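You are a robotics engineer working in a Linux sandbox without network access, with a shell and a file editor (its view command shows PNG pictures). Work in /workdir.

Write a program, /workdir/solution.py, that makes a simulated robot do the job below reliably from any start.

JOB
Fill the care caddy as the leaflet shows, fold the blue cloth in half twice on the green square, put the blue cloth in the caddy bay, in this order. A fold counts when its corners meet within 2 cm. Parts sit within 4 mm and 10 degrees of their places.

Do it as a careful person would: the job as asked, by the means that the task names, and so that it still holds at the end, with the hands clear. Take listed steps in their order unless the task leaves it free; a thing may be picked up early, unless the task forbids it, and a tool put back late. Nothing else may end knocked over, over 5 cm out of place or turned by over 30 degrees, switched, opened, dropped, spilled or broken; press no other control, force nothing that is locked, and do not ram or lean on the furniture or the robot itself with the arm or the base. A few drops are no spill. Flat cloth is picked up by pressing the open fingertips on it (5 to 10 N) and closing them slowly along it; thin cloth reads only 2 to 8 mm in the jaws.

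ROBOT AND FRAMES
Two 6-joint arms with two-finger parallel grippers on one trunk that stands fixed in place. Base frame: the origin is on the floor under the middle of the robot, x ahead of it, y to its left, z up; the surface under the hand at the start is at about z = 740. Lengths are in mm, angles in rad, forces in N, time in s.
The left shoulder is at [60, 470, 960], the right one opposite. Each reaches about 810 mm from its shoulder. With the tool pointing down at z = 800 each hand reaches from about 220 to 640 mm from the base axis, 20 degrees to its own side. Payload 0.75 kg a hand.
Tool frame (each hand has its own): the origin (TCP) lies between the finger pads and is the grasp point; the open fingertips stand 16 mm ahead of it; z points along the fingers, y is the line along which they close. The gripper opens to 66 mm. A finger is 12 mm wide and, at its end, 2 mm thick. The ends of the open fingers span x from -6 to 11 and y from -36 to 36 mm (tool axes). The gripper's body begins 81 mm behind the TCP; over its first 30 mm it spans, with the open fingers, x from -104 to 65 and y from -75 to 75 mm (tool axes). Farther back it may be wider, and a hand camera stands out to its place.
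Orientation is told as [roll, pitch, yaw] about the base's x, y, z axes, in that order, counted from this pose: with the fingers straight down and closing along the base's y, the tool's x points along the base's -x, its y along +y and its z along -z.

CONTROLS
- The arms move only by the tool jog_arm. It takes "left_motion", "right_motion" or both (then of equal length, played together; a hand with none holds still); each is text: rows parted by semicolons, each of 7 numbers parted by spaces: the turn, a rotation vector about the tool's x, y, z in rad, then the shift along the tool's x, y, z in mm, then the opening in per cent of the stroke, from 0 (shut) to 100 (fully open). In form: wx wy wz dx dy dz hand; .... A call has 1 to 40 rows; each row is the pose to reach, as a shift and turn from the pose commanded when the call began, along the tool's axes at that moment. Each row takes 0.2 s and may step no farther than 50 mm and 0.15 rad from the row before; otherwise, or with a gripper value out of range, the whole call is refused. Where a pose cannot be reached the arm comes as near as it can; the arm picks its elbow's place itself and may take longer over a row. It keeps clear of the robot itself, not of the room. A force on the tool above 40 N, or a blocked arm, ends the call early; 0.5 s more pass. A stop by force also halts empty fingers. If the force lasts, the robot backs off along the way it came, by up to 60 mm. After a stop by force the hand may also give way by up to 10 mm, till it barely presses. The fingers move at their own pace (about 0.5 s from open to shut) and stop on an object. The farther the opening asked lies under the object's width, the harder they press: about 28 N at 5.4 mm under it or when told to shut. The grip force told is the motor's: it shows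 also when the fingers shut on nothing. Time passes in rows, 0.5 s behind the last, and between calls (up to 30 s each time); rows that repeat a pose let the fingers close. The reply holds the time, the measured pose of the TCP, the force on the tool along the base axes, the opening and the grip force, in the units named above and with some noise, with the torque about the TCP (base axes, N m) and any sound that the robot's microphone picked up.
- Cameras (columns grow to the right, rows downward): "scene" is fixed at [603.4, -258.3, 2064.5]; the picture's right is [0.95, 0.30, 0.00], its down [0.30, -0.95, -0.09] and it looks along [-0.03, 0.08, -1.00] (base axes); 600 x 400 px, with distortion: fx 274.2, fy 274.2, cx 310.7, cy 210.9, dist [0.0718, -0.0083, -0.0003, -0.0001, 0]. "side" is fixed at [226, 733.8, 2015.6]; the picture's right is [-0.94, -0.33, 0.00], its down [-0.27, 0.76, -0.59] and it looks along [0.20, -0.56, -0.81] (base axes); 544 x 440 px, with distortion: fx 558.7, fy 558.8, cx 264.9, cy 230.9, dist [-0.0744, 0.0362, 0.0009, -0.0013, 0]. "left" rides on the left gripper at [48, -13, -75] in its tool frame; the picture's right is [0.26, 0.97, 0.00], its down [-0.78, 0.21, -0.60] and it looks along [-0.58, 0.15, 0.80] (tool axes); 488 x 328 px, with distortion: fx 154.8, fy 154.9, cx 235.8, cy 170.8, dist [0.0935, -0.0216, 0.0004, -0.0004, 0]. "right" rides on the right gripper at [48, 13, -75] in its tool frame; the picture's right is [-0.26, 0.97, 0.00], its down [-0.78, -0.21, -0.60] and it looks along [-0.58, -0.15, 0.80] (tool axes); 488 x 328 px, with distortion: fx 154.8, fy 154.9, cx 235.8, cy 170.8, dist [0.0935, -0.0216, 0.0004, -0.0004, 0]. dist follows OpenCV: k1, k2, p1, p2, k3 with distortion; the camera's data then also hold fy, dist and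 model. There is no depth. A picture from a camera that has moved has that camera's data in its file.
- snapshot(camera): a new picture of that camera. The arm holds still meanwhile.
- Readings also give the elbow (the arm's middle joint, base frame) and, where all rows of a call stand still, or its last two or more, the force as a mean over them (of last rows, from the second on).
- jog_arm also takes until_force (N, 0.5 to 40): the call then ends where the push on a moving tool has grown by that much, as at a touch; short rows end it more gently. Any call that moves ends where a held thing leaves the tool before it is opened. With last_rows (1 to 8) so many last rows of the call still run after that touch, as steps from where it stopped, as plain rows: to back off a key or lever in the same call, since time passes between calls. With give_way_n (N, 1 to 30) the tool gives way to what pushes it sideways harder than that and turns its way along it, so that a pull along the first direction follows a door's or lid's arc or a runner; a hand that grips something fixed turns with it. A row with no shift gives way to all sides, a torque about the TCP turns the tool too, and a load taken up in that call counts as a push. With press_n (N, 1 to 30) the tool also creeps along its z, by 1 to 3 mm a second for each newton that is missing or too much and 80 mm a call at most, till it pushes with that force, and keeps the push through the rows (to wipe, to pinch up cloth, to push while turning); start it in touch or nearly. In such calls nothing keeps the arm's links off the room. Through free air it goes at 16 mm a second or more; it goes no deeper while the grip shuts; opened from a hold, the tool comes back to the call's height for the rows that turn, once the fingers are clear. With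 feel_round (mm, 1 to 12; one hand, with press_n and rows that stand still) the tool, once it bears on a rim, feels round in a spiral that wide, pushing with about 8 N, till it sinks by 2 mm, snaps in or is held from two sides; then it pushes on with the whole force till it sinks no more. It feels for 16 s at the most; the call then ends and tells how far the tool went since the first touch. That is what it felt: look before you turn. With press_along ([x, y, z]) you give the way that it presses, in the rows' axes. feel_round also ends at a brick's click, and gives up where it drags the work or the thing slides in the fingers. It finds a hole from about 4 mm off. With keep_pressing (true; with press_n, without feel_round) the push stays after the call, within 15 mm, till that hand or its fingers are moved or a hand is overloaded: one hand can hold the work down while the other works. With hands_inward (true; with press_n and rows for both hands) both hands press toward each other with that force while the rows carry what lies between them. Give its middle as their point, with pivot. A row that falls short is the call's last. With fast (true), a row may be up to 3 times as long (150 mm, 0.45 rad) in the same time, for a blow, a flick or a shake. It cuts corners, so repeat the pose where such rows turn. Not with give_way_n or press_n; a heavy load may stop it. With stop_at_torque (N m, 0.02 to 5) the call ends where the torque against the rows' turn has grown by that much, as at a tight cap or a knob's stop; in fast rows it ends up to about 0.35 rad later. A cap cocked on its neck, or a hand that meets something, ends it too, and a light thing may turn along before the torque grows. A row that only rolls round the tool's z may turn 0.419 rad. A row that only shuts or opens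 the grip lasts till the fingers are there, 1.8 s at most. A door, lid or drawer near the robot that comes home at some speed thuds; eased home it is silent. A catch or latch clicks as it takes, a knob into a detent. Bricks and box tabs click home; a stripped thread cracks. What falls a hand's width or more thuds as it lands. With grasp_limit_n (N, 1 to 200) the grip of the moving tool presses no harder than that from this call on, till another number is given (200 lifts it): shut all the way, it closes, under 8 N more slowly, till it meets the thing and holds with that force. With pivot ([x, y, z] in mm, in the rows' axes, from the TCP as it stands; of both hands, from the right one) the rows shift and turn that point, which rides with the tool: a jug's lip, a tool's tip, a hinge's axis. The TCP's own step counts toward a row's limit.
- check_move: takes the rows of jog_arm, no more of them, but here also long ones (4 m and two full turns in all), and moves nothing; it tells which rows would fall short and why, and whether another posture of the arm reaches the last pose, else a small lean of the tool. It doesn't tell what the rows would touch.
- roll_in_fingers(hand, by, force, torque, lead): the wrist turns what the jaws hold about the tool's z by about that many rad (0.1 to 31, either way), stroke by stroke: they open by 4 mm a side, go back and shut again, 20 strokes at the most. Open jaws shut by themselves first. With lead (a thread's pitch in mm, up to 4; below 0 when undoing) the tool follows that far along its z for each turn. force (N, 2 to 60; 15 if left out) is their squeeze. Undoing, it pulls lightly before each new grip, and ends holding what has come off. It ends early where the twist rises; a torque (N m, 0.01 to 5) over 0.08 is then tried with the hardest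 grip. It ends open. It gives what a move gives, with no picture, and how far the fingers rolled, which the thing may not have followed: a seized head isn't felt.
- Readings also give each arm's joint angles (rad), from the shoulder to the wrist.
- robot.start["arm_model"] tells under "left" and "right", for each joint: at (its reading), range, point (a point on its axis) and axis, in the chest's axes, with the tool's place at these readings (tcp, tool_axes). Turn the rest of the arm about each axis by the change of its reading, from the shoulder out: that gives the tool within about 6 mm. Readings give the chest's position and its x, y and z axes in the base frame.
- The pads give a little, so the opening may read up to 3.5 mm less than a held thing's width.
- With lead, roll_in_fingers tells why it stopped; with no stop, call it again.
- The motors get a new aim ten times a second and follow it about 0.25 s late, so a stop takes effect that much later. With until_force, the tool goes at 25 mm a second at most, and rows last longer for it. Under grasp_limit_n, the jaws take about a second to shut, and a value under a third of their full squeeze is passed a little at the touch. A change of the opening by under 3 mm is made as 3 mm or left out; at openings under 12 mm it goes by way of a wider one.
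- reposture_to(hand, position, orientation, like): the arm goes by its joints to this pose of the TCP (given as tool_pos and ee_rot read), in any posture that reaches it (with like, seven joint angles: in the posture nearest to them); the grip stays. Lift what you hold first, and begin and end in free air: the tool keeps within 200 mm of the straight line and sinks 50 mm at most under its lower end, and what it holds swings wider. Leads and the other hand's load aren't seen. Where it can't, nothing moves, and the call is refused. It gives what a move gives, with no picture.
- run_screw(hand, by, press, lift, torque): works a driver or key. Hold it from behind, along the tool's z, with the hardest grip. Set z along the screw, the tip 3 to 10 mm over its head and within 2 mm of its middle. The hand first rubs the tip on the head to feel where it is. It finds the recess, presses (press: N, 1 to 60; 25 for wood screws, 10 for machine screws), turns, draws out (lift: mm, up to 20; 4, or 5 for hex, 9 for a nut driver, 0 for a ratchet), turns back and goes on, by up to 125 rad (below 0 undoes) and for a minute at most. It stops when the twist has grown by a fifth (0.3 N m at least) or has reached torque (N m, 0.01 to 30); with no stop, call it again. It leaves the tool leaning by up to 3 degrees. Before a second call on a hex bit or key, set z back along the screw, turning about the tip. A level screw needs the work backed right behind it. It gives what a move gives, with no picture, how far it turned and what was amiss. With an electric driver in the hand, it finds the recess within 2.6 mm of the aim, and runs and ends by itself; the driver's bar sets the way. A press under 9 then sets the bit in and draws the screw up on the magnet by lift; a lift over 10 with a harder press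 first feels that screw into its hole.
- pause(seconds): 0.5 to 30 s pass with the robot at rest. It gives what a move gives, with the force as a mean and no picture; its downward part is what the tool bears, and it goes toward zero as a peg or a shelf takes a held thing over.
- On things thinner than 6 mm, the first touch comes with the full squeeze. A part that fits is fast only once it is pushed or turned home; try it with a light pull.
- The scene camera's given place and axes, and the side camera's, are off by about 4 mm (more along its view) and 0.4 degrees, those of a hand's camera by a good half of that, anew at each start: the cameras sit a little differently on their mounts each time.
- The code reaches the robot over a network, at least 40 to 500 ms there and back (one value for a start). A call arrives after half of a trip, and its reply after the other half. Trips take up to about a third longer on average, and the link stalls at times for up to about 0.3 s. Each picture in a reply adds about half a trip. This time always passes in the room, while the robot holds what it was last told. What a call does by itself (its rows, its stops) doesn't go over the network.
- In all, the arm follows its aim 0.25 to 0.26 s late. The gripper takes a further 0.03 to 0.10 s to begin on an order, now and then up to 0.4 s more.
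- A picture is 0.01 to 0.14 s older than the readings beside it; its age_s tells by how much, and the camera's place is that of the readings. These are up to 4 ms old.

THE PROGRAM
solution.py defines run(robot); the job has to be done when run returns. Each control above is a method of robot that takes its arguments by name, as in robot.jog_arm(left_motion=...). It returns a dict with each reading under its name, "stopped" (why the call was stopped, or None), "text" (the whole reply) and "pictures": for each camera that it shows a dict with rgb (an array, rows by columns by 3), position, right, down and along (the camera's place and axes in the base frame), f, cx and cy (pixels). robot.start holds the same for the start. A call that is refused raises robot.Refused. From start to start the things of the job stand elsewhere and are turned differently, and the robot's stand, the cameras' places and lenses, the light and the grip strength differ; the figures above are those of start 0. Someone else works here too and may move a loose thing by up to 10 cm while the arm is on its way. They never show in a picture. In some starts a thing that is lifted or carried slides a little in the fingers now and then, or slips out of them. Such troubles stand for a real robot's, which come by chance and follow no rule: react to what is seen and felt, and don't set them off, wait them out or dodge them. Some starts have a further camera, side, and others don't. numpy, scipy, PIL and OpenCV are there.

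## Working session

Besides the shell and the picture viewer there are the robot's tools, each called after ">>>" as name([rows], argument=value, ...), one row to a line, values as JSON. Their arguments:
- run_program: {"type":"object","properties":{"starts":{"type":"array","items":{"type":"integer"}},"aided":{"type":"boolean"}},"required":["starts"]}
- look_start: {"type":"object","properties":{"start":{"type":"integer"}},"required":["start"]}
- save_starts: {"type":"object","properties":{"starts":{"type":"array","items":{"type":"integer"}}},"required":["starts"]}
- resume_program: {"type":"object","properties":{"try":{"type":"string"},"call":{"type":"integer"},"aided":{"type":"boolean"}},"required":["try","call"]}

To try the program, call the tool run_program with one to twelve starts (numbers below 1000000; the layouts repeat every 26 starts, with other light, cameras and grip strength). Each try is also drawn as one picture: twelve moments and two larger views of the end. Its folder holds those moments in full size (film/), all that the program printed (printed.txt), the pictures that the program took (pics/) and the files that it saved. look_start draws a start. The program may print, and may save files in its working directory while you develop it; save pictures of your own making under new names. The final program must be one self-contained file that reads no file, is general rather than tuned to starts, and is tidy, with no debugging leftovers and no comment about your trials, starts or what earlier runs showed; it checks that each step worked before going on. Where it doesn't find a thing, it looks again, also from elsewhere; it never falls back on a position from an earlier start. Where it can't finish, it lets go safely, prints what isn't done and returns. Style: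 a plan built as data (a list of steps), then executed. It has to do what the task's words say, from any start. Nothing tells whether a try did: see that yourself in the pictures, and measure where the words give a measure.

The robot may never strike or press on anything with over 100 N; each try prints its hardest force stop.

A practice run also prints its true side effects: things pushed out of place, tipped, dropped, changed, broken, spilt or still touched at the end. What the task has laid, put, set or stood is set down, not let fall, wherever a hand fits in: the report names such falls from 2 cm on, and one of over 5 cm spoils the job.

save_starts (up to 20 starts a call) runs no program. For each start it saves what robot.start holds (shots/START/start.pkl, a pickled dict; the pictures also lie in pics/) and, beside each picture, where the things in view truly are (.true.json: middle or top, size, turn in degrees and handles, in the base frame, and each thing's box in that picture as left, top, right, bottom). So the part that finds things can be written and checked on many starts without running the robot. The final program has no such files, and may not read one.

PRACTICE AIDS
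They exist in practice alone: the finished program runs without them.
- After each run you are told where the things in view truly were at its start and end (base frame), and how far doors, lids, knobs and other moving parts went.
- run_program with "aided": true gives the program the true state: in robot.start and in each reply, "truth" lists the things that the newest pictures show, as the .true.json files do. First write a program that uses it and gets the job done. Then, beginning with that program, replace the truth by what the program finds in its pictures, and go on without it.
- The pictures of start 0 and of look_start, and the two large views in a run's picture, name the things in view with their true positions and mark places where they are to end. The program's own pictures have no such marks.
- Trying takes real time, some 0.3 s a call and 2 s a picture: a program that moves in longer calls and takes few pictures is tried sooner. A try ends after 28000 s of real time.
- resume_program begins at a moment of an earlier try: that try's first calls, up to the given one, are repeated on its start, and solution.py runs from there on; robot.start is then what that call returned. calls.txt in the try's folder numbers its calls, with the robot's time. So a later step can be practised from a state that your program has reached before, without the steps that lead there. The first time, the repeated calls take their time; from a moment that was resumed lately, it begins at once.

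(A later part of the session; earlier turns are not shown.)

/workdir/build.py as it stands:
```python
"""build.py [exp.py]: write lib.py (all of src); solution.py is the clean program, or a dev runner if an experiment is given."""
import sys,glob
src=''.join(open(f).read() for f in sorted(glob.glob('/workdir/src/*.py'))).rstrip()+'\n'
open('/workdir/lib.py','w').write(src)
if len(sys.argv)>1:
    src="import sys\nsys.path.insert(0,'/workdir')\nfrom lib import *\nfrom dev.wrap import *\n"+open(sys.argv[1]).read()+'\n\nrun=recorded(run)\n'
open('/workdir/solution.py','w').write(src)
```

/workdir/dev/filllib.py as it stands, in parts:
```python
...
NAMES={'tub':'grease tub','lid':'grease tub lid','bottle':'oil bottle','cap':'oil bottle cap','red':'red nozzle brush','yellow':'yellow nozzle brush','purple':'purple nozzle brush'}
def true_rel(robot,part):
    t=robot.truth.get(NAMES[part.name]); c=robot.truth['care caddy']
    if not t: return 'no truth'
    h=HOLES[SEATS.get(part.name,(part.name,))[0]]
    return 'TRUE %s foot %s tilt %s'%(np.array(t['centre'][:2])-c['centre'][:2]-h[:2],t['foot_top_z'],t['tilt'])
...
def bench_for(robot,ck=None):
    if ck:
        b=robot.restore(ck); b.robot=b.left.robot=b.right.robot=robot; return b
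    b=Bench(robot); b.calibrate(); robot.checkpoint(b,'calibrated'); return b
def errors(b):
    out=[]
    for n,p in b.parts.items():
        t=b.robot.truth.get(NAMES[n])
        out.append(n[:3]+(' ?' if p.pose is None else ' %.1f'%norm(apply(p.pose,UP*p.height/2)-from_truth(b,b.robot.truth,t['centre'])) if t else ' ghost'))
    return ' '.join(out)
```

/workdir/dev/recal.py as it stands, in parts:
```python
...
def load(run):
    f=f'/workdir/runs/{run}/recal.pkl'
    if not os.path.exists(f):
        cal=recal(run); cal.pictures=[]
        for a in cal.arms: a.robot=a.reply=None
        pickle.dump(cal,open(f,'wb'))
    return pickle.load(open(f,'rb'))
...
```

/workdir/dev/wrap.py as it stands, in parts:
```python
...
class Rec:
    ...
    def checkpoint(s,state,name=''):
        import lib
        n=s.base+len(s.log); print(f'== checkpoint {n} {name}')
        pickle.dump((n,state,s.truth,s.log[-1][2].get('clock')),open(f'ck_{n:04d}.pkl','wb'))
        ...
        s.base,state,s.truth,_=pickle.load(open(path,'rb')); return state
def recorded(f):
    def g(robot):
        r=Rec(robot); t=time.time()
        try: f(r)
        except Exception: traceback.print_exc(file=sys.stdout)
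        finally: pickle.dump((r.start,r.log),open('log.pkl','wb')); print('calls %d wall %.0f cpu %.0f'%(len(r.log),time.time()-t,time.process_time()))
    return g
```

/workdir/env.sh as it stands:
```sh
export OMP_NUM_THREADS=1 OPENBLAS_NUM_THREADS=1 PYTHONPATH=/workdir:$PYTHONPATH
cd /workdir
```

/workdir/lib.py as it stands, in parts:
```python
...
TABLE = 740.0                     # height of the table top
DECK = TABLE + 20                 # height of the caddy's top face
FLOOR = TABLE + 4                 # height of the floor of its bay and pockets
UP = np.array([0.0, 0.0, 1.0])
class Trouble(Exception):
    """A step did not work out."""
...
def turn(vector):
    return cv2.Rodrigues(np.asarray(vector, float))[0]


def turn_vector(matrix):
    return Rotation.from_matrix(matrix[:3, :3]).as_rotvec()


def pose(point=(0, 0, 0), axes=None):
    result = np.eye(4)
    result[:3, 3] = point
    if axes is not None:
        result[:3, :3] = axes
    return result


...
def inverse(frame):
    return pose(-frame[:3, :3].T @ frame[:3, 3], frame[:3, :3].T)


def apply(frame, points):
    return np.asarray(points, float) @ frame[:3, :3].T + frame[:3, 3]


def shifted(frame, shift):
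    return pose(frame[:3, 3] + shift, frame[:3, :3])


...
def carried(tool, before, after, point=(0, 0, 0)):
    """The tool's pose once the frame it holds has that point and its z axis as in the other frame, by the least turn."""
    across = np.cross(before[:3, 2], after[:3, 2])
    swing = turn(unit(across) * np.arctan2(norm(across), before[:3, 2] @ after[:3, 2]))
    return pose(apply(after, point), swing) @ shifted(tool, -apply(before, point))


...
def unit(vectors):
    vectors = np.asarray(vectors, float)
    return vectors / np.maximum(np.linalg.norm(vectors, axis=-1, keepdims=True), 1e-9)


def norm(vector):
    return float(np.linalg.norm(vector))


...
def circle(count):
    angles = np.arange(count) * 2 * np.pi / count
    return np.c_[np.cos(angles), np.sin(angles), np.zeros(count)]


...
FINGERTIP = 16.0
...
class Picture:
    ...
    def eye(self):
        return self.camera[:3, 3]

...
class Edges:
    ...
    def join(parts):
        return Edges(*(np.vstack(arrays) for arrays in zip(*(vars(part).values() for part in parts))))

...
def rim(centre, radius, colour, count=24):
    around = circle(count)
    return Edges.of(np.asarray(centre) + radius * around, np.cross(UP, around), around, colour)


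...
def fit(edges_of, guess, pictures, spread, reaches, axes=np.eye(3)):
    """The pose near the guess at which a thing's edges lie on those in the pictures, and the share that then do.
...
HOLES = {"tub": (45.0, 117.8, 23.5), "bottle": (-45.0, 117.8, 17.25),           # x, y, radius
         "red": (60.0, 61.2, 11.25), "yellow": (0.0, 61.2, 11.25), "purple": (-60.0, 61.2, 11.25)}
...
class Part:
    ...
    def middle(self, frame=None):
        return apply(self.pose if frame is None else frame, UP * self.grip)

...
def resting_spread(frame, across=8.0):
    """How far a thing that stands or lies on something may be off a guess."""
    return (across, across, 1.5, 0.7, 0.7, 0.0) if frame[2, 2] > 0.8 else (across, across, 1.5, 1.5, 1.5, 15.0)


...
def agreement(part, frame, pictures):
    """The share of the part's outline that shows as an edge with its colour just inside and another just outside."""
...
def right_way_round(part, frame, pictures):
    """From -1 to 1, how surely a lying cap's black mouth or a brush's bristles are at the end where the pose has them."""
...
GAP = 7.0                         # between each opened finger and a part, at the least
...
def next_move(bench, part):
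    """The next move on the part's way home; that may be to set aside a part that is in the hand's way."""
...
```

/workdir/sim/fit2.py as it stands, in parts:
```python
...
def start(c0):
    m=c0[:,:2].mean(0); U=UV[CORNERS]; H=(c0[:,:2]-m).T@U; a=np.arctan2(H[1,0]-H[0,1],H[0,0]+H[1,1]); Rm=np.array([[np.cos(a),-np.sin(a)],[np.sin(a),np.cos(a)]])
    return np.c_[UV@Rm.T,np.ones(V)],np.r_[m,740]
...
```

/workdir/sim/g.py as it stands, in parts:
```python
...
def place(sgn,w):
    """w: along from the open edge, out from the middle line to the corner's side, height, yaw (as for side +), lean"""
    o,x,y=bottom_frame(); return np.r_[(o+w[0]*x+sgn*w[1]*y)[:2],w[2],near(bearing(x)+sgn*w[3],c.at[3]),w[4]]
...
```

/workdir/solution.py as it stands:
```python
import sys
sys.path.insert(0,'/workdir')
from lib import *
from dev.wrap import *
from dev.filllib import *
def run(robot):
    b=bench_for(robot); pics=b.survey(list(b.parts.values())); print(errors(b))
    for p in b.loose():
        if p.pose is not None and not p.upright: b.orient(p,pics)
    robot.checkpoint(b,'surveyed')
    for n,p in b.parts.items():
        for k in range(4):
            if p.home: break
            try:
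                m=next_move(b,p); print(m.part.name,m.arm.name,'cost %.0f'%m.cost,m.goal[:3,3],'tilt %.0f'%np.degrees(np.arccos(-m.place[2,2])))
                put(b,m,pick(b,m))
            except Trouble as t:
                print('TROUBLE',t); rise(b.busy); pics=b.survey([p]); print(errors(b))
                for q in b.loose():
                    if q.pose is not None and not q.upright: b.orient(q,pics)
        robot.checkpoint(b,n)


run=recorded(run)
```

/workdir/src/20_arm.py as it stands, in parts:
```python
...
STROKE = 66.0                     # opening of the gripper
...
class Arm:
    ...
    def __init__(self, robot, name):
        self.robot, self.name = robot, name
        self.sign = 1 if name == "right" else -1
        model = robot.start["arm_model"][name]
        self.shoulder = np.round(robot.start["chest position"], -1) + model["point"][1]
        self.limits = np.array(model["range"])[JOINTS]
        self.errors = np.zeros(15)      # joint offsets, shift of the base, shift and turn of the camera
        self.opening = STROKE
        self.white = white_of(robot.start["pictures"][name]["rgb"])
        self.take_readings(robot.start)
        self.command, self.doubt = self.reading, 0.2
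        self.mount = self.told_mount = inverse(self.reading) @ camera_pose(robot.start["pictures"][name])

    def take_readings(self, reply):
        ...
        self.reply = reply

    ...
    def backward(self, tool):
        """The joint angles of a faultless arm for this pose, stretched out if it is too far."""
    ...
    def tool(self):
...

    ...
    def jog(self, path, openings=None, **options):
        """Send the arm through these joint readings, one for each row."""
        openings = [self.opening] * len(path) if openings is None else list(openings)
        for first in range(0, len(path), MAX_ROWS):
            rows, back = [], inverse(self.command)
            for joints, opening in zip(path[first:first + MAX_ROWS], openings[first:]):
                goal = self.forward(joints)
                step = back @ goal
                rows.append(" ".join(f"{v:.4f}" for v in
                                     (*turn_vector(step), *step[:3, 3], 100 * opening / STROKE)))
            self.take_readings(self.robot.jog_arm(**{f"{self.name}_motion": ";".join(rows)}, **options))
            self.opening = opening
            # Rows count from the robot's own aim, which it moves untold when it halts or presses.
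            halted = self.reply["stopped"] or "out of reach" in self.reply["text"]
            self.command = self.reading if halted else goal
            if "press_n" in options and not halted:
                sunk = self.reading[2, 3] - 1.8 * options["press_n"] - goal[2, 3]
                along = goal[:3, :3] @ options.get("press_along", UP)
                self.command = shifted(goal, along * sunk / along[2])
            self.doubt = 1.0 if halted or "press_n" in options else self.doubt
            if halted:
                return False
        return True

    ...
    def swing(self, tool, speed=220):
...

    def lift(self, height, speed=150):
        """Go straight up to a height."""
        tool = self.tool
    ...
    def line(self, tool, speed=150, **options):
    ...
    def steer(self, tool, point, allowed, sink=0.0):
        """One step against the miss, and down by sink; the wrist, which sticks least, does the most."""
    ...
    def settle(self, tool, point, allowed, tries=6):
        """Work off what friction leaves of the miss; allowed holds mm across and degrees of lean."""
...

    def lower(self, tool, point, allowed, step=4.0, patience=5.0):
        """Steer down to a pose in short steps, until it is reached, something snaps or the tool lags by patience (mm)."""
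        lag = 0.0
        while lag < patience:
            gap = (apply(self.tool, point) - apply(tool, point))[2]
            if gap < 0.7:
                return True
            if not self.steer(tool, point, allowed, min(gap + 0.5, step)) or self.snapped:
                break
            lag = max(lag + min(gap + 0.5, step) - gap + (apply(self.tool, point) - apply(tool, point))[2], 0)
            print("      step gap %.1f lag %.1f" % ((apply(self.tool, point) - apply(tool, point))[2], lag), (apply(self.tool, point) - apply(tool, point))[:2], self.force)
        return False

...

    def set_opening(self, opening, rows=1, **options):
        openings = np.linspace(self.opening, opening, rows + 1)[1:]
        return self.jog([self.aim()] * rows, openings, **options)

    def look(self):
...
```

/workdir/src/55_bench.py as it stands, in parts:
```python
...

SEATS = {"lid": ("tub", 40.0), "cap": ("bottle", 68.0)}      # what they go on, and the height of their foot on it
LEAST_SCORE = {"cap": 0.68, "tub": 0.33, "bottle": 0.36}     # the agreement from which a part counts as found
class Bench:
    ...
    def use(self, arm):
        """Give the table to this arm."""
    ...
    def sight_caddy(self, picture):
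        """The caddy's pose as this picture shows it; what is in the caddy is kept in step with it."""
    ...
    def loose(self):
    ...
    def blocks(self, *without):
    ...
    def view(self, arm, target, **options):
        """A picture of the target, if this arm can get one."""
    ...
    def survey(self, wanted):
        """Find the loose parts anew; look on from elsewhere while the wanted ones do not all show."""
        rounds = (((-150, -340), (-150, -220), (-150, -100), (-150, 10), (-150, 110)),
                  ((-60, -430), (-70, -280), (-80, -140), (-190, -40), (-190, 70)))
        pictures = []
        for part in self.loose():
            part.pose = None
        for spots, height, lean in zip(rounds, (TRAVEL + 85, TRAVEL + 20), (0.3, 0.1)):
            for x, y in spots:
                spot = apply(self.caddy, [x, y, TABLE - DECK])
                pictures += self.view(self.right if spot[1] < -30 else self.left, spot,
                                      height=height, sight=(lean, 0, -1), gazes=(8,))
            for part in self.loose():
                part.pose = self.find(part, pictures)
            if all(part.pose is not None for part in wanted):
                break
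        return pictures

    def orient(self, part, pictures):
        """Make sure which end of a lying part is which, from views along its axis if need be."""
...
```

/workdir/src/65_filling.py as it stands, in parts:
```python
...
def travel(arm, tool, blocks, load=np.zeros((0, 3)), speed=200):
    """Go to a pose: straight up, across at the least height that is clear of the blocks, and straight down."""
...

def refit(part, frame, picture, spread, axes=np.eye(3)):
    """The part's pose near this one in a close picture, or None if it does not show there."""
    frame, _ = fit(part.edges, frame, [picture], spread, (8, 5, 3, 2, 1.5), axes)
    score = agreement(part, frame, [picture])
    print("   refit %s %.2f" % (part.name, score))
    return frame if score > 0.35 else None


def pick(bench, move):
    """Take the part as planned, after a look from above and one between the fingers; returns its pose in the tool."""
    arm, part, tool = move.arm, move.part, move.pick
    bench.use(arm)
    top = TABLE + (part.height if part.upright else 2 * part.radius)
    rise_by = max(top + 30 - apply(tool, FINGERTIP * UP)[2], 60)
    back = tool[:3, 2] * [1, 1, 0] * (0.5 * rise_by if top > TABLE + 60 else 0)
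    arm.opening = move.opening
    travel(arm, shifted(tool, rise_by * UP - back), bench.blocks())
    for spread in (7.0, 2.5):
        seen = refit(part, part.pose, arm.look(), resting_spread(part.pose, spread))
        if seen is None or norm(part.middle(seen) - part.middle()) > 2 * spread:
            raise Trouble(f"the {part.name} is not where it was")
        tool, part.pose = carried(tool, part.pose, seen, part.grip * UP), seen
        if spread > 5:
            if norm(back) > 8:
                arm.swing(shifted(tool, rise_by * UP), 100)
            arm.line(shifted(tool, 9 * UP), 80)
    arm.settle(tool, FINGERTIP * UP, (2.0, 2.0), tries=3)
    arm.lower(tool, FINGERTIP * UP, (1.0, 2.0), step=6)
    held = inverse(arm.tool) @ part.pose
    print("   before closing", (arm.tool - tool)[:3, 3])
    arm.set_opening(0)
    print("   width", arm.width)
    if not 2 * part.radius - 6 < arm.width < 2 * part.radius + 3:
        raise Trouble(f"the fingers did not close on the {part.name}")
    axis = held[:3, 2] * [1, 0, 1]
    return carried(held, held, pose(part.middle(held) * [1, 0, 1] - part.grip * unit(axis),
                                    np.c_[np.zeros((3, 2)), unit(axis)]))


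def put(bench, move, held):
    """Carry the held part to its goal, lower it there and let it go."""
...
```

```bash
cd /workdir; for s in 24 5 8; do awk '/^cap left/,/checkpoint/' runs/041_start$s/printed.txt | grep -v "refit" | tail -22; done;  awk '/^red left/,/checkpoint/' runs/041_start8/printed.txt; grep -h "TROUBLE\|heard\|^tub " runs/041*/printed.txt
```

```text
   in hand [ 0.6  0.1 -0.2] [ 0.  -1.5  0.1]
   caddy 0.71 [-0.5 -0.  -0.6] [-0.  -0.   0.1]
   start [ 2.  -1.4 38.4]
      step gap 7.8 lag 0.0 [-0.1 -0.7] [-4.5  7.2  4.3]
      step gap 3.5 lag 0.0 [-0.6  0.4] [-5.3  8.4  4.6]
      step gap 0.3 lag 0.8 [0.3 0.2] [-3.4  7.1  4.3]
   settled True [ 0.3  0.2 26.3]
      TRUE [1.  0.2] foot [840.0, 866.0] tilt 3
      step gap 29.1 lag 0.0 [-0.1  0.7] [-6.6  8.8  3.9]
      step gap 26.0 lag 1.0 [0.2 0.3] [-6.   7.5  4.3]
      step gap 22.1 lag 1.0 [0.2 0.3] [-7.3  8.8  5.6]
      step gap 19.2 lag 2.1 [ 1.  -1.9] [-3.3  5.1  5.2]
      step gap 14.1 lag 1.0 [-0.3 -0.7] [-4.7  7.8  4.3]
      step gap 10.2 lag 1.1 [-1.1  1. ] [-6.2  9.9  4.2]
      step gap 9.1 lag 4.0 [ 1.1 -0.7] [-7.4  8.5  7.8]
      step gap 8.7 lag 7.6 [ 1.7 -1.5] [-6.3  8.6 10.8]
   [208] None ['heard: snap']
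   lowered [ 1.3 -1.6 -0.1] [-7.2  8.6 14. ]
      TRUE [ 1.  -1.8] foot [813.0, 840.0] tilt 3
   seen [ 0.2 -0.3  1.5] 1.0283619474741295
      TRUE [ 1.  -0.8] foot [814.0, 839.0] tilt 0
== checkpoint 214 cap
   width 16.0
   in hand [-0.2  0.2 -0.2] [ 0.  -0.6 -0.1]
   caddy 0.53 [ 0.2  1.9 -1.1] [ 0.1  0.1 -0.4]
   start [-1.6 -3.2 32.3]
      step gap 4.1 lag 1.8 [-0.3 -0.6] [-11.5   1.2   4.8]
      step gap 0.2 lag 1.9 [ 1.  -0.1] [-11.2   2.2   4.9]
   settled True [ 0.5  0.3 25.4]
      TRUE [3.  3.2] foot [838.0, 864.0] tilt 1
      step gap 30.1 lag 0.8 [0.3 0.6] [-9.9  1.4  4.9]
      step gap 25.5 lag 0.1 [ 0.6 -0.1] [-10.8   1.5   4. ]
      step gap 22.2 lag 0.8 [ 1.2 -0.3] [-11.4   2.1   4.9]
      step gap 18.7 lag 1.4 [ 0.9 -0.6] [-7.4  1.3  5.3]
      step gap 15.8 lag 2.4 [ 0.3 -0.2] [-8.   1.3  4.8]
      step gap 11.4 lag 2.0 [-0.7 -0.1] [-10.8   1.5   5.7]
      step gap 10.4 lag 5.1 [ 0.4 -2.1] [-9.1  1.7  7. ]
      step gap 9.9 lag 8.5 [ 1.  -2.6] [-11.7   0.9  11.3]
   [234] None ['heard: snap']
   lowered [ 0.6 -2.4  1. ] [-12.6   1.1  13.6]
      TRUE [2.  0.2] foot [814.0, 840.0] tilt 2
   seen [-0.1 -2.4 -0.2] 0.3114090453426429
      TRUE [ 1.  -0.8] foot [814.0, 839.0] tilt 0
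== checkpoint 240 cap
   in hand [ 0.4  0.  -0.5] [-0.  -4.6 -0. ]
   caddy 0.62 [-0.1 -0.7  0.2] [ 0.  -0.   0.1]
   start [ 0.5  0.2 35.6]
      step gap 5.4 lag 0.0 [-0.  0.] [-6.5  6.1  3.9]
      step gap 0.7 lag 0.0 [0.5 0.2] [-8.1  8.3  4. ]
   settled True [ 0.5  0.2 26.7]
      TRUE [ 1.  -1.8] foot [840.0, 866.0] tilt 0
      step gap 32.7 lag 2.0 [ 1.2 -1.3] [-6.6  7.2  4.3]
      step gap 28.1 lag 1.5 [ 0.3 -0.1] [-6.8  7.4  4.4]
      step gap 24.0 lag 1.4 [-0.1 -0. ] [-7.3  8.3  3.9]
      step gap 20.9 lag 2.2 [0.5 0. ] [-9.   7.8  5. ]
      step gap 16.5 lag 1.8 [ 0.9 -0.7] [-7.4  8.2  5. ]
      step gap 14.5 lag 3.8 [ 0.4 -1.2] [-5.4  4.9  5. ]
      step gap 9.9 lag 3.3 [ 0.3 -1.2] [-7.4  9.   4.7]
      step gap 9.6 lag 6.9 [ 1.5 -0.6] [-8.2  7.9  7.7]
      step gap 9.5 lag 10.8 [ 1.9 -0.7] [-6.8  6.5  9. ]
   [183] None ['heard: snap']
   lowered [ 2.4 -0.3  0.5] [-9.7  9.6 12.8]
      TRUE [ 2.  -2.8] foot [814.0, 840.0] tilt 2
   seen [-0.2  0.2  0.3] 0.815628596970495
      TRUE [ 1.  -0.8] foot [814.0, 839.0] tilt 0
== checkpoint 189 cap
red left cost 44 [625.2 215.  744. ] tilt 20
   refit red 0.89
   refit red 0.94
      step gap 5.0 lag 0.8 [ 0.5 -0.8] [ 1.2 -3.1  3.9]
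      step gap -1.8 lag 0.0 [-0.1  0.2] [-0.5 -1.3  4.4]
   before closing [-0.2  0.1 -1.8]
   width 18.6
   refit red 0.82
   in hand [ 1.  -0.3 -0.3] [-0.   2.1  0. ]
   caddy 0.43 [ 0.6 -0.1  0.3] [ 0.1 -0.   0.1]
   start [-0.7 -1.1 29.9]
      step gap 6.0 lag 0.1 [-1.5 -2.2] [-0.4  0.   2.9]
      step gap -0.1 lag 0.0 [-0.1 -0.3] [ 5.9 -2.4  1.7]
   settled True [-0.1 -0.3 19.9]
      TRUE [ 1.  -0.2] foot [763.0, 871.0] tilt 2
      step gap 24.0 lag 0.1 [ 0.1 -1.6] [ 0.5 -0.9  3.1]
      step gap 23.7 lag 3.8 [ 0.7 -1.8] [12.2 -3.1  9.7]
      step gap 23.8 lag 7.9 [ 0.9 -1.8] [-7.1  2.6 12.2]
   lowered [ 0.9 -1.8 15.8] [-7.1  2.6 12.2]
      TRUE [ 1.  -1.2] foot [759.0, 867.0] tilt 2
   refit red 0.20
      TRUE [-2.  18.8] foot [749.0, 856.0] tilt 23
== checkpoint 214 red
tub 4.2 lid 1.0 bot 3.2 cap 1.3 red 1.5 yel 1.8 pur 0.4
tub left cost 32 [561.3 223.  744. ] tilt nan
   [117] None ['heard: snap']
   [208] None ['heard: snap']
tub 1.8 lid 1.1 bot 1.3 cap 2.4 red 1.5 yel 2.5 pur 1.1
tub left cost 31 [554.7 226.  744. ] tilt nan
   [109] None ['heard: snap']
   [234] None ['heard: snap']
tub 1.2 lid 0.5 bot 4.2 cap 0.2 red 3.0 yel 3.1 pur 2.4
tub left cost 41 [610.1 272.1 744. ] tilt 10
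   [117] None ['heard: snap']
   [183] None ['heard: snap']
```

```bash
cd /workdir; . ./env.sh; sed -n 200,246p runs/041_start8/calls.txt | tr '\n' ';'; python - <<'E'
s=open('dev/wrap.py').read()
a=s.index('def recorded')
s=s[:a]+'''class Tee:
    """Everything goes to full.txt; only lines that are not indented (or all, with VERBOSE) go to the console."""
    def __init__(s,out): s.out=out; s.f=open('full.txt','w'); s.buf=''
    def write(s,t):
        s.f.write(t); s.f.flush(); s.buf+=t
        while '\\n' in s.buf:
            l,s.buf=s.buf.split('\\n',1)
            if VERBOSE[0] or not l.startswith((' ','==')) or l.startswith('  File'): s.out.write(l+'\\n')
    def flush(s): s.out.flush()
VERBOSE=[False]
def recorded(f):
    def g(robot):
        r=Rec(robot); t=time.time(); out=sys.stdout; sys.stdout=Tee(out)
        try: f(r)
        except Exception: traceback.print_exc(file=sys.stdout)
        finally: pickle.dump((r.start,r.log),open('log.pkl','wb')); print('calls %d wall %.0f cpu %.0f'%(len(r.log),time.time()-t,time.process_time())); sys.stdout=out
    return g
'''
open('dev/wrap.py','w').write(s)
E
cat > exp/feel.py <<'E'
from dev.filllib import *
VERBOSE[0]=True
def run(robot):
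    b=bench_for(robot,'/workdir/runs/041_start8/ck_0189.pkl'); a=b.left; a.take_readings(robot.start); a.command=a.reading; p=b.parts['red']
    a.look(); print(true_rel(robot,p),robot.truth['care caddy']['centre'])
    r=robot.jog_arm(left_motion='0 0 0 0 0 0 0;0 0 0 0 0 0 0',press_n=6,feel_round=4,press_along=[round(float(v),4) for v in -a.tool[2,:3]])
    print(r['clock']-robot.start['clock']); a.take_readings(r); a.look(); print(true_rel(robot,p),robot.truth['care caddy']['centre'],a.force)
E
python build.py exp/feel.py
```

```text
200 348.6 s jog_arm;201 350.1 s jog_arm;202 350.4 s snapshot;203 351.5 s jog_arm;204 352.4 s jog_arm;205 352.6 s snapshot;206 353.8 s jog_arm;207 354.7 s jog_arm;208 355.7 s jog_arm;209 355.9 s snapshot;210 357.6 s jog_arm;211 358.8 s jog_arm;212 360.8 s jog_arm;213 361.0 s snapshot;214 361.4 s snapshot;215 363.7 s jog_arm;216 366.9 s jog_arm;217 367.1 s snapshot;218 369.0 s jog_arm;219 371.8 s jog_arm;220 372.0 s snapshot;221 373.1 s jog_arm;222 374.1 s jog_arm;223 375.0 s jog_arm;224 375.9 s jog_arm;225 377.1 s jog_arm;226 380.0 s jog_arm;227 383.6 s jog_arm;228 385.9 s jog_arm;229 386.9 s jog_arm;230 387.1 s snapshot;231 388.2 s jog_arm;232 389.1 s jog_arm;233 390.1 s jog_arm;234 391.0 s jog_arm;235 392.0 s jog_arm;236 392.2 s snapshot;237 393.4 s jog_arm;238 394.3 s jog_arm;239 394.5 s snapshot;240 396.3 s jog_arm;241 397.4 s jog_arm;242 399.4 s jog_arm;243 399.6 s snapshot;244 400.0 s snapshot;245 402.4 s jog_arm;246 405.9 s jog_arm;
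```

>>> resume_program(try="041_start8", call=208, aided=true)

```text
start 8: the program ran to its end; ended at 363 s after 3 calls; force stops 0; side effects: ck red is still touched; picture: runs/042_start8/film.png
truly, at the start (base frame, mm): grease tub middle [379.0, 282.0, 764.0], turned 115.0 degrees; oil bottle middle [372.0, -158.0, 785.0], turned 141.0 degrees; red nozzle brush middle [346.0, 0.0, 793.0], turned -84.0 degrees; yellow nozzle brush middle [412.0, -78.0, 793.0], turned -108.0 degrees; purple nozzle brush middle [459.0, -55.0, 793.0], turned -61.0 degrees; grease tub lid middle [375.0, 120.0, 746.0], turned 73.0 degrees; oil bottle cap middle [383.0, 200.0, 749.0], turned 123.0 degrees; blue cloth middle [621.0, -150.0, 741.0], its own corners [[481.0, 2.0, 741.0], [470.0, -280.0, 741.0], [753.0, -295.0, 741.0], [764.0, -15.0, 743.0]], 100% lying open; green square top [627.0, -515.0, 740.0], turned 90.0 degrees; caddy bay top [562.0, 100.0, 744.0], turned 90.0 degrees; care caddy middle [562.0, 155.0, 750.0], turned -90.0 degrees
truly, at the end (base frame, mm): grease tub middle [604.0, 273.0, 768.0], turned 124.0 degrees; oil bottle middle [514.0, 273.0, 789.0], turned 92.0 degrees; red nozzle brush middle [619.0, 218.0, 798.0], turned -85.0 degrees; yellow nozzle brush middle [412.0, -78.0, 793.0], turned -108.0 degrees; purple nozzle brush middle [459.0, -55.0, 793.0], turned -61.0 degrees; grease tub lid middle [604.0, 273.0, 791.0], turned 110.0 degrees; oil bottle cap middle [514.0, 273.0, 827.0], turned -103.0 degrees; blue cloth middle [621.0, -150.0, 741.0], its own corners [[481.0, 2.0, 741.0], [470.0, -280.0, 741.0], [753.0, -295.0, 741.0], [764.0, -15.0, 743.0]], 100% lying open; green square top [627.0, -515.0,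 740.0], turned 90.0 degrees; caddy bay top [559.0, 101.0, 744.0], turned 90.0 degrees; care caddy middle [559.0, 156.0, 750.0], turned -90.0 degrees; caddy leaflet middle [875.0, 64.0, 873.0], turned -94.0 degrees; box leaflet middle [920.0, 556.0, 873.0], turned -90.0 degrees
TRUE [ 1.  -1.2] foot [759.0, 867.0] tilt 2 [563.0, 155.0, 750.0]
   [191] stopped in row 2 (left hand): it sank and bears again, or is held from two sides; the commanded pose is now the measured one ['the left tool went since the first touch: [-5.2, 3.0, -15.5]', 'stopped in row 2 (left hand): it sank and bears again, or is held from two sides; the commanded pose is now the measured one']
7.199999999999989
TRUE [0.  0.8] foot [744.0, 852.0] tilt 2 [559.0, 156.0, 750.0] [-7.5  2.6  0.7]
calls 3 wall 8 cpu 1
```

```bash
cd /workdir; . ./env.sh; cat > t.py <<'E'
from dev.logpics import *
from scipy.spatial.transform import Rotation as Rot
np.set_printoptions(precision=2)
def steps(run):
    b=ck(run); st,log=pickle.load(open(f'runs/{run}/log.pkl','rb')); a=b.left; a.take_readings(st); cmd=a.reading; out=[]
    for k,(n,kw,r) in enumerate(log):
        if n!='jog_arm' or 'left_motion' not in kw: continue
        rows=[np.array(x.split(),float) for x in kw['left_motion'].split(';')]; q0=a.backward(a.reading); aim0=a.backward(cmd)
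        cmd=cmd@pose(rows[-1][3:6],turn(rows[-1][:3])); a.take_readings(r)
        if r['stopped'] or 'out of reach' in r['text']: cmd=a.reading
        q=a.backward(a.reading); aim=a.backward(cmd)
        out.append((k+1,len(rows),np.degrees(aim-aim0),np.degrees(q-q0),np.degrees(aim-q)))
    return out
for k,n,da,dq,lead in steps('041_start8'):
    if 199<k<209 or 228<k<239 or 262<k<277: print(k,n,'cmd',da,'moved',dq,'lead',lead)
E
python t.py
```

```text
200 14 cmd [-37.99  18.58 -33.38  14.67  20.18 -43.52] moved [-37.73  16.87 -33.29  14.71  20.12 -42.98] lead [-0.18  0.03  0.04  0.48 -0.18 -0.73]
201 4 cmd [ 0.18  0.89  1.11  0.11 -1.81 -0.17] moved [-0.01  0.99  0.2   0.48 -1.43 -0.65] lead [ 0.02 -0.08  0.95  0.1  -0.56 -0.25]
203 1 cmd [-0.26  0.33  0.18  0.59 -0.49 -0.49] moved [-0.09  0.54 -0.26  0.68  0.08 -0.48] lead [-0.15 -0.29  1.38  0.01 -1.13 -0.26]
204 1 cmd [-0.18  0.33  0.16  0.04 -0.57 -0.57] moved [-0.18  0.51  0.22  0.08 -0.84 -0.56] lead [-0.15 -0.46  1.32 -0.03 -0.87 -0.26]
206 1 cmd [-0.07  0.56  0.14  0.57 -0.43 -0.29] moved [-0.05  0.5  -0.16  0.55 -0.3  -0.52] lead [-0.17 -0.4   1.62 -0.01 -1.   -0.02]
207 1 cmd [-0.1   0.39  0.12  0.01 -0.3  -0.49] moved [-0.19 -0.22  0.66  0.73 -0.75 -0.43] lead [-0.08  0.21  1.08 -0.73 -0.54 -0.08]
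208 1 cmd [-0.04  0.3   0.12 -0.21 -0.15 -0.38] moved [ 0.07  0.03 -0.1  -0.26  0.04  0.01] lead [-0.19  0.48  1.3  -0.68 -0.73 -0.47]
229 1 cmd [ 0.21  0.01  0.06 -0.02  1.   -0.75] moved [ 0.14  0.02  0.08 -0.    0.62 -0.54] lead [ 0.1   0.05  0.84 -0.33 -0.08 -0.05]
231 1 cmd [ 0.03  0.49  0.11 -1.32 -0.48  0.99] moved [ 0.02  0.37  0.13 -1.22 -0.1   0.63] lead [ 0.11  0.17  0.82 -0.42 -0.47  0.31]
232 1 cmd [ 0.14  0.47  0.09 -0.89 -0.38  0.85] moved [ 0.01  0.42  0.09 -0.3  -0.42  0.31] lead [ 0.25  0.22  0.82 -1.02 -0.43  0.85]
233 1 cmd [ 0.09  0.48  0.07 -0.9  -0.36  0.91] moved [ 0.2   0.56  0.15 -1.16 -0.33  1.59] lead [ 0.14  0.15  0.75 -0.75 -0.45  0.16]
234 1 cmd [ 0.06 -0.01  0.02 -0.47  0.01  0.24] moved [ 0.04  0.17  0.17 -0.68 -0.19  0.32] lead [ 0.16 -0.03  0.6  -0.54 -0.25  0.08]
235 1 cmd [ 0.06 -0.    0.02 -0.28 -0.37  0.35] moved [ 0.09 -0.01  0.07 -0.37 -0.09  0.03] lead [ 0.14 -0.02  0.55 -0.45 -0.53  0.4 ]
237 1 cmd [ 0.03  0.46  0.05 -0.51 -0.47  0.92] moved [ 0.05  0.17  0.01 -0.38 -0.64  0.98] lead [ 0.12  0.27  0.59 -0.59 -0.36  0.34]
238 1 cmd [ 0.04  0.42  0.07 -0.5   0.05  0.57] moved [ 0.09  0.08  0.08 -0.89 -0.18  0.56] lead [ 0.06  0.6   0.58 -0.2  -0.13  0.35]
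263 1 cmd [ 0.18 -0.    0.03 -0.08  0.45  0.24] moved [-0.    0.04  0.28 -0.42 -0.2   0.29] lead [ 0.18  0.14  0.5  -0.28  0.09  0.5 ]
264 1 cmd [ 0.1  -0.    0.01 -0.04  0.01  0.32] moved [-0.02  0.    0.02  0.05 -0.03  0.65] lead [ 0.3   0.14  0.49 -0.37  0.13  0.17]
265 1 cmd [ 0.14 -0.    0.02 -0.18  0.04  0.03] moved [ 0.3  -0.05  0.14 -0.28  0.01  0.05] lead [ 0.14  0.18  0.36 -0.26  0.16  0.16]
266 1 cmd [-0.04 -0.    0.   -0.24  0.01  0.26] moved [ 0.03  0.07 -0.09  0.03  0.14 -0.01] lead [ 0.08  0.11  0.45 -0.54  0.03  0.43]
267 1 cmd [-0.05 -0.    0.   -0.26 -0.02  0.2 ] moved [-0.04  0.05 -0.07 -0.37  0.09  0.41] lead [ 0.07  0.06  0.52 -0.42 -0.08  0.22]
269 1 cmd [ 0.03  0.47  0.05 -0.39 -0.66  0.54] moved [ 0.07  0.32  0.15 -0.42 -0.19  0.47] lead [ 0.03  0.21  0.42 -0.39 -0.55  0.29]
270 1 cmd [ 0.    0.48  0.03 -0.42 -0.51  0.6 ] moved [-0.01  0.6  -0.15 -0.09 -0.19  0.28] lead [ 0.04  0.09  0.61 -0.72 -0.88  0.61]
271 1 cmd [-0.    0.5   0.02 -0.49 -0.54  0.62] moved [-0.01  0.29  0.16 -0.66 -1.06  0.57] lead [ 0.04  0.3   0.46 -0.54 -0.35  0.66]
272 1 cmd [-0.    0.46  0.03 -0.25 -0.04  0.55] moved [ 0.04  0.32  0.15 -0.51 -0.47  0.81] lead [-0.    0.44  0.35 -0.29  0.09  0.4 ]
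273 1 cmd [-0.02  0.47  0.03 -0.27  0.03  0.45] moved [ 0.07  0.55  0.04 -0.42  0.23  0.97] lead [-0.09  0.37  0.35 -0.14 -0.11 -0.12]
274 1 cmd [-0.01  0.5  -0.   -0.53 -0.72  0.76] moved [ 0.04  0.1  -0.1  -0.45 -0.16  0.25] lead [-0.13  0.77  0.44 -0.22 -0.67  0.39]
276 4 cmd [ 0.18 -1.47 -0.08  0.13  0.29 -0.2 ] moved [ 0.01  0.09 -0.14  0.05  0.09 -0.14] lead [ 0.03 -0.79  0.5  -0.13 -0.47  0.34]
```

```bash
cd /workdir; . ./env.sh; python - <<'E'
s=open('src/20_arm.py').read()
s=s.replace('''        self.opening = STROKE
        self.white''','''        self.opening, self.snapped = STROKE, False
        self.white''')
s=s.replace('''            self.opening = opening
            # Rows''','''            self.opening = opening
            self.snapped |= any(sound in self.reply["text"] for sound in ("snap", "click"))
            # Rows''')
a=s.index('    def lower(self'); b=s.index('    def set_opening')
s=s[:a]+'''    def lower(self, tool, point, allowed, patience=5.0, step=4.0):
        """Steer down to a pose in short steps, until it is reached, something snaps or the tool lags by patience (mm)."""
        def gap():
            return (apply(self.tool, point) - apply(tool, point))[2]

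        lag, self.snapped = 0.0, False
        while gap() > 1.0 and lag < patience and not self.snapped:
            sink = min(gap(), step)
            expected = gap() - sink
            if not self.steer(tool, point, allowed, sink):
                break
            lag = max(lag + gap() - expected, 0)
            print("      step gap %.1f lag %.1f" % (gap(), lag), (apply(self.tool, point) - apply(tool, point))[:2], self.force)

'''+s[b:]
open('src/20_arm.py','w').write(s)

s=open('src/55_bench.py').read()
s=s.replace('("bottle", 68.0)','("bottle", 70.0)')
s=s.replace('''            if all(part.pose is not None for part in wanted):
                break
        return pictures
''','''            if wanted.pose is not None:
                break
        for part in self.loose():
            if part.pose is not None and not part.upright:
                self.orient(part, pictures)
''').replace("while the wanted ones do not all show","while the wanted one does not show")
open('src/55_bench.py','w').write(s)

s=open('src/65_filling.py').read()
a=s.index('def refit(')
s=s[:a]+'''def refit(part, frame, picture, spread, axes=np.eye(3)):
    """The part's pose near this one in a close picture, and how well the picture agrees with it."""
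    frame, _ = fit(part.edges, frame, [picture], spread, (8, 5, 3, 2, 1.5), axes)
    score = agreement(part, frame, [picture])
    print("   refit %s %.2f" % (part.name, score))
    return frame, score


def pick(bench, move):
    """Take the part as planned, after a look from above and one between the fingers; returns its pose in the tool."""
    arm, part, tool = move.arm, move.part, move.pick
    bench.use(arm)
    top = TABLE + (part.height if part.upright else 2 * part.radius)
    rise_by = max(top + 30 - apply(tool, FINGERTIP * UP)[2], 60)
    back = tool[:3, 2] * [1, 1, 0] * (0.5 * rise_by if top > TABLE + 60 else 0)
    arm.opening = move.opening
    travel(arm, shifted(tool, rise_by * UP - back), bench.blocks())
    for spread in (7.0, 2.5):
        picture = arm.look()
        seen, score = refit(part, part.pose, picture, resting_spread(part.pose, spread))
        if score < 0.4 or norm(part.middle(seen) - part.middle()) > 2 * spread:
            raise Trouble(f"the {part.name} is not where it was")
        if not part.upright and right_way_round(part, seen, [picture]) < -0.4:
            raise Trouble(f"the {part.name} lies the other way round")
        tool, part.pose = carried(tool, part.pose, seen, part.grip * UP), seen
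        if spread > 5:
            if norm(back) > 8:
                arm.swing(shifted(tool, rise_by * UP), 100)
            arm.line(shifted(tool, 10 * UP), 80)
    arm.settle(tool, FINGERTIP * UP, (2.0, 2.0), tries=3)
    arm.lower(shifted(tool, UP), FINGERTIP * UP, (1.0, 2.0), step=5)
    held = inverse(arm.tool) @ part.pose
    print("   before closing", (arm.tool - tool)[:3, 3])
    arm.set_opening(0)
    print("   width", arm.width)
    if not holding(arm, part):
        arm.set_opening(move.opening)
        raise Trouble(f"the fingers did not close on the {part.name}")
    axis = held[:3, 2] * [1, 0, 1]
    return carried(held, held, pose(part.middle(held) * [1, 0, 1] - part.grip * unit(axis),
                                    np.c_[np.zeros((3, 2)), unit(axis)]))


def holding(arm, part):
    return arm.opening == 0 and 2 * part.radius - 6 < arm.width < 2 * part.radius + 3


def in_hand(part, held, picture):
    """The held part's pose in the tool as the picture shows it, even if it has slid or turned between the fingers."""
    axes, expected = picture.tool[:3, :3], picture.tool @ held
    seen, score = refit(part, expected, picture, (1.5, 0.3, 0.7, 0.5, 3, 0.5), axes)
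    for slide in (0, 5, 10) if score < 0.55 else ():
        other, better = refit(part, shifted(expected, -slide * UP), picture, (4, 0.3, 5, 0.5, 12, 0.5), axes)
        if better > score + 0.12:
            seen, score = other, better - 0.11
    print("   in hand", (inverse(picture.tool) @ seen - held)[:3, 3], np.degrees(turn_vector(inverse(picture.tool) @ seen @ inverse(held))))
    return inverse(picture.tool) @ seen if score > 0.3 else held


def carry(bench, arm, part, held, tool):
    """Take the held part through the air to this pose of the tool."""
    load = apply(held, np.vstack([part.radius * circle(8) + height * UP for height in np.linspace(0, part.height, 5)]))
    travel(arm, tool, bench.blocks(part), load, 160)
    arm.settle(tool, held[:3, 3], (2.5, 2.0), tries=2)
    if not holding(arm, part):
        raise Trouble(f"the {part.name} slipped out of the fingers")


def let_go(arm, part):
    arm.line(arm.tool, 50)
    arm.set_opening(2 * part.radius + 2 * GAP, 2)
    arm.lift(arm.tool[2, 3] + 35, 70)


def set_down(bench, arm, part, held, tool, goal):
    """Set the held part down on the table, holding it much as at that pose of the tool."""
    carry(bench, arm, part, held, shifted(carried(tool, tool @ held, goal), 16 * UP))
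    held = in_hand(part, held, arm.look())
    arm.lower(shifted(carried(tool, tool @ held, goal), -12 * UP), held[:3, 3], (3.0, 2.0))
    let_go(arm, part)
    part.pose, score = refit(part, goal, arm.look(), resting_spread(goal, 5))
    DEBUG(bench, arm, part, None, goal)
    if score < 0.4:
        raise Trouble(f"the {part.name} is not where it was set down")


def insert(bench, move, held):
    """Lower the held part into its pocket, or press it on until it snaps; try anew where it meets the rim."""
    arm, part, pushed = move.arm, move.part, move.part.name in SEATS
    depth = bench.parts[SEATS[part.name][0]].height - SEATS[part.name][1] if pushed else DECK - FLOOR
    carry(bench, arm, part, held, shifted(carried(move.place, move.place @ held, move.goal), (depth + 14) * UP))
    for attempt in range(6):
        picture = arm.look()
        held = in_hand(part, held, picture)
        goal = bench.sight_caddy(picture) @ inverse(bench.caddy) @ bench.goal(part)
        tool, foot, allowed = carried(move.place, move.place @ held, goal), held[:3, 3], (0.6, 2.0)
        arm.lower(shifted(tool, (depth + 4) * UP), foot, allowed)
        print("   settled", arm.settle(tool, foot, allowed), (arm.tool @ held - goal)[:3, 3])
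        arm.lower(shifted(tool, -12 * UP), foot, allowed, patience=14 + 2 * attempt if pushed else 5)
        print("   lowered", (arm.tool @ held - goal)[:3, 3], arm.force)
        if attempt >= 3 and not arm.snapped and (arm.tool @ held - goal)[2, 3] > depth / 2:
            arm.set_opening(0, 2, press_n=12 if pushed else 5, feel_round=4, press_along=list(-arm.tool[2, :3].round(4)))
            print("FELT", (arm.tool @ held - goal)[:3, 3], arm.force)
        if not holding(arm, part):
            raise Trouble(f"the {part.name} slipped out of the fingers")
        left = (arm.tool @ held - goal)[2, 3]
        if arm.snapped or left < (-np.inf if pushed and attempt < 2 else min(depth / 2, 2 + 6 * (not pushed))):
            break
        print("RETRY", part.name, (arm.tool @ held - goal)[:3, 3])
        DEBUG(bench, arm, part, held, goal)
        arm.line(shifted(tool, (depth + 7) * UP), 60)
    else:
        raise Trouble(f"the {part.name} does not go into its place")
    let_go(arm, part)
    part.pose, part.home = bench.goal(part), True
    seen, score = refit(part, part.pose, arm.look(), (2, 2, 2, 2, 2, 0))
    print("   seen", (seen - goal)[:3, 3], np.degrees(np.arccos(min(seen[2, 2], 1))))
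    DEBUG(bench, arm, part, None, goal)


def make_move(bench, move):
    """Carry out a move; if it fails with the part still in hand, put that back where it was."""
    arm, part = move.arm, move.part
    held = pick(bench, move)
    origin, tool = part.pose, arm.tool
    try:
        if norm(move.goal - bench.goal(part)) < 1:
            insert(bench, move, held)
        else:
            set_down(bench, arm, part, held, move.place, move.goal)
    except Trouble:
        if holding(arm, part):
            set_down(bench, arm, part, held, tool, origin)
        raise


def fill(bench, name):
    """Bring one part to its place in the caddy."""
    part = bench.parts[name]
    for _ in range(9):
        try:
            if part.pose is None:
                bench.survey(part)
                REPORT(bench)
            if part.pose is None:
                raise Trouble(f"the {name} is not to be seen")
            move = next_move(bench, part)
            print("  move", move.part.name, move.arm.name, "cost %.0f" % move.cost, move.goal[:3, 3], "tilt %.0f" % np.degrees(np.arccos(min(1, -move.place[2, 2]))))
            make_move(bench, move)
            if part.home:
                return
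        except Trouble as trouble:
            print(f"looking again, since {trouble}")
            part.pose = None
    raise Trouble(f"the {name} could not be brought to its place")


def DEBUG(*args):
    pass


def REPORT(*args):
    pass


'''
open('src/65_filling.py','w').write(s)
s=open('dev/filllib.py').read()
s+='''lib.REPORT=lambda b: print('  survey',errors(b))
def final(b):
    """true offsets of all parts from their places"""
    T=b.robot.truth; c=T['care caddy']; out=[]; yaw=np.radians(c['yaw']+90) if 'yaw' in c else 0
    for n in b.parts:
        t=T.get(NAMES[n]); h=HOLES[SEATS.get(n,(n,))[0]]
        out.append('%s %.0f/%.0f/%d'%(n[:3],norm(np.array(t['centre'][:2])-c['centre'][:2]-turn([0,0,yaw])[:2,:2]@h[:2]),t['foot_top_z'][0]-FLOOR-SEATS.get(n,(0,0))[1],t['tilt']) if t else n+' ?')
    return ' '.join(out)
'''
open('dev/filllib.py','w').write(s)
E
cat > exp/fill1.py <<'E'
from dev.filllib import *
def run(robot):
    b=bench_for(robot)
    for n,p in b.parts.items():
        if n=='cap' and p.pose is None: print('SKIP cap'); continue
        fill(b,n); robot.checkpoint(b,n)
    b.view(b.left,apply(b.caddy,[0,80,0])); print(final(b))
E
python - <<'E'
import json;print([t for t in json.load(open('/workdir/shots/0/pics/000_left.true.json')) if 'cadd' in str(t)][:2]) if 0 else None
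import pickle; print(pickle.load(open('/workdir/runs/041_start8/ck_0189.pkl','rb'))[2]['care caddy'])
E
python build.py exp/fill1.py
```

```text
{'name': 'care caddy', 'centre': [563.0, 155.0, 750.0], 'size': [300.0, 190.0, 20.0], 'yaw': -90.0, 'tilt': 0, 'foot_top_z': [740.0, 760.0]}
```

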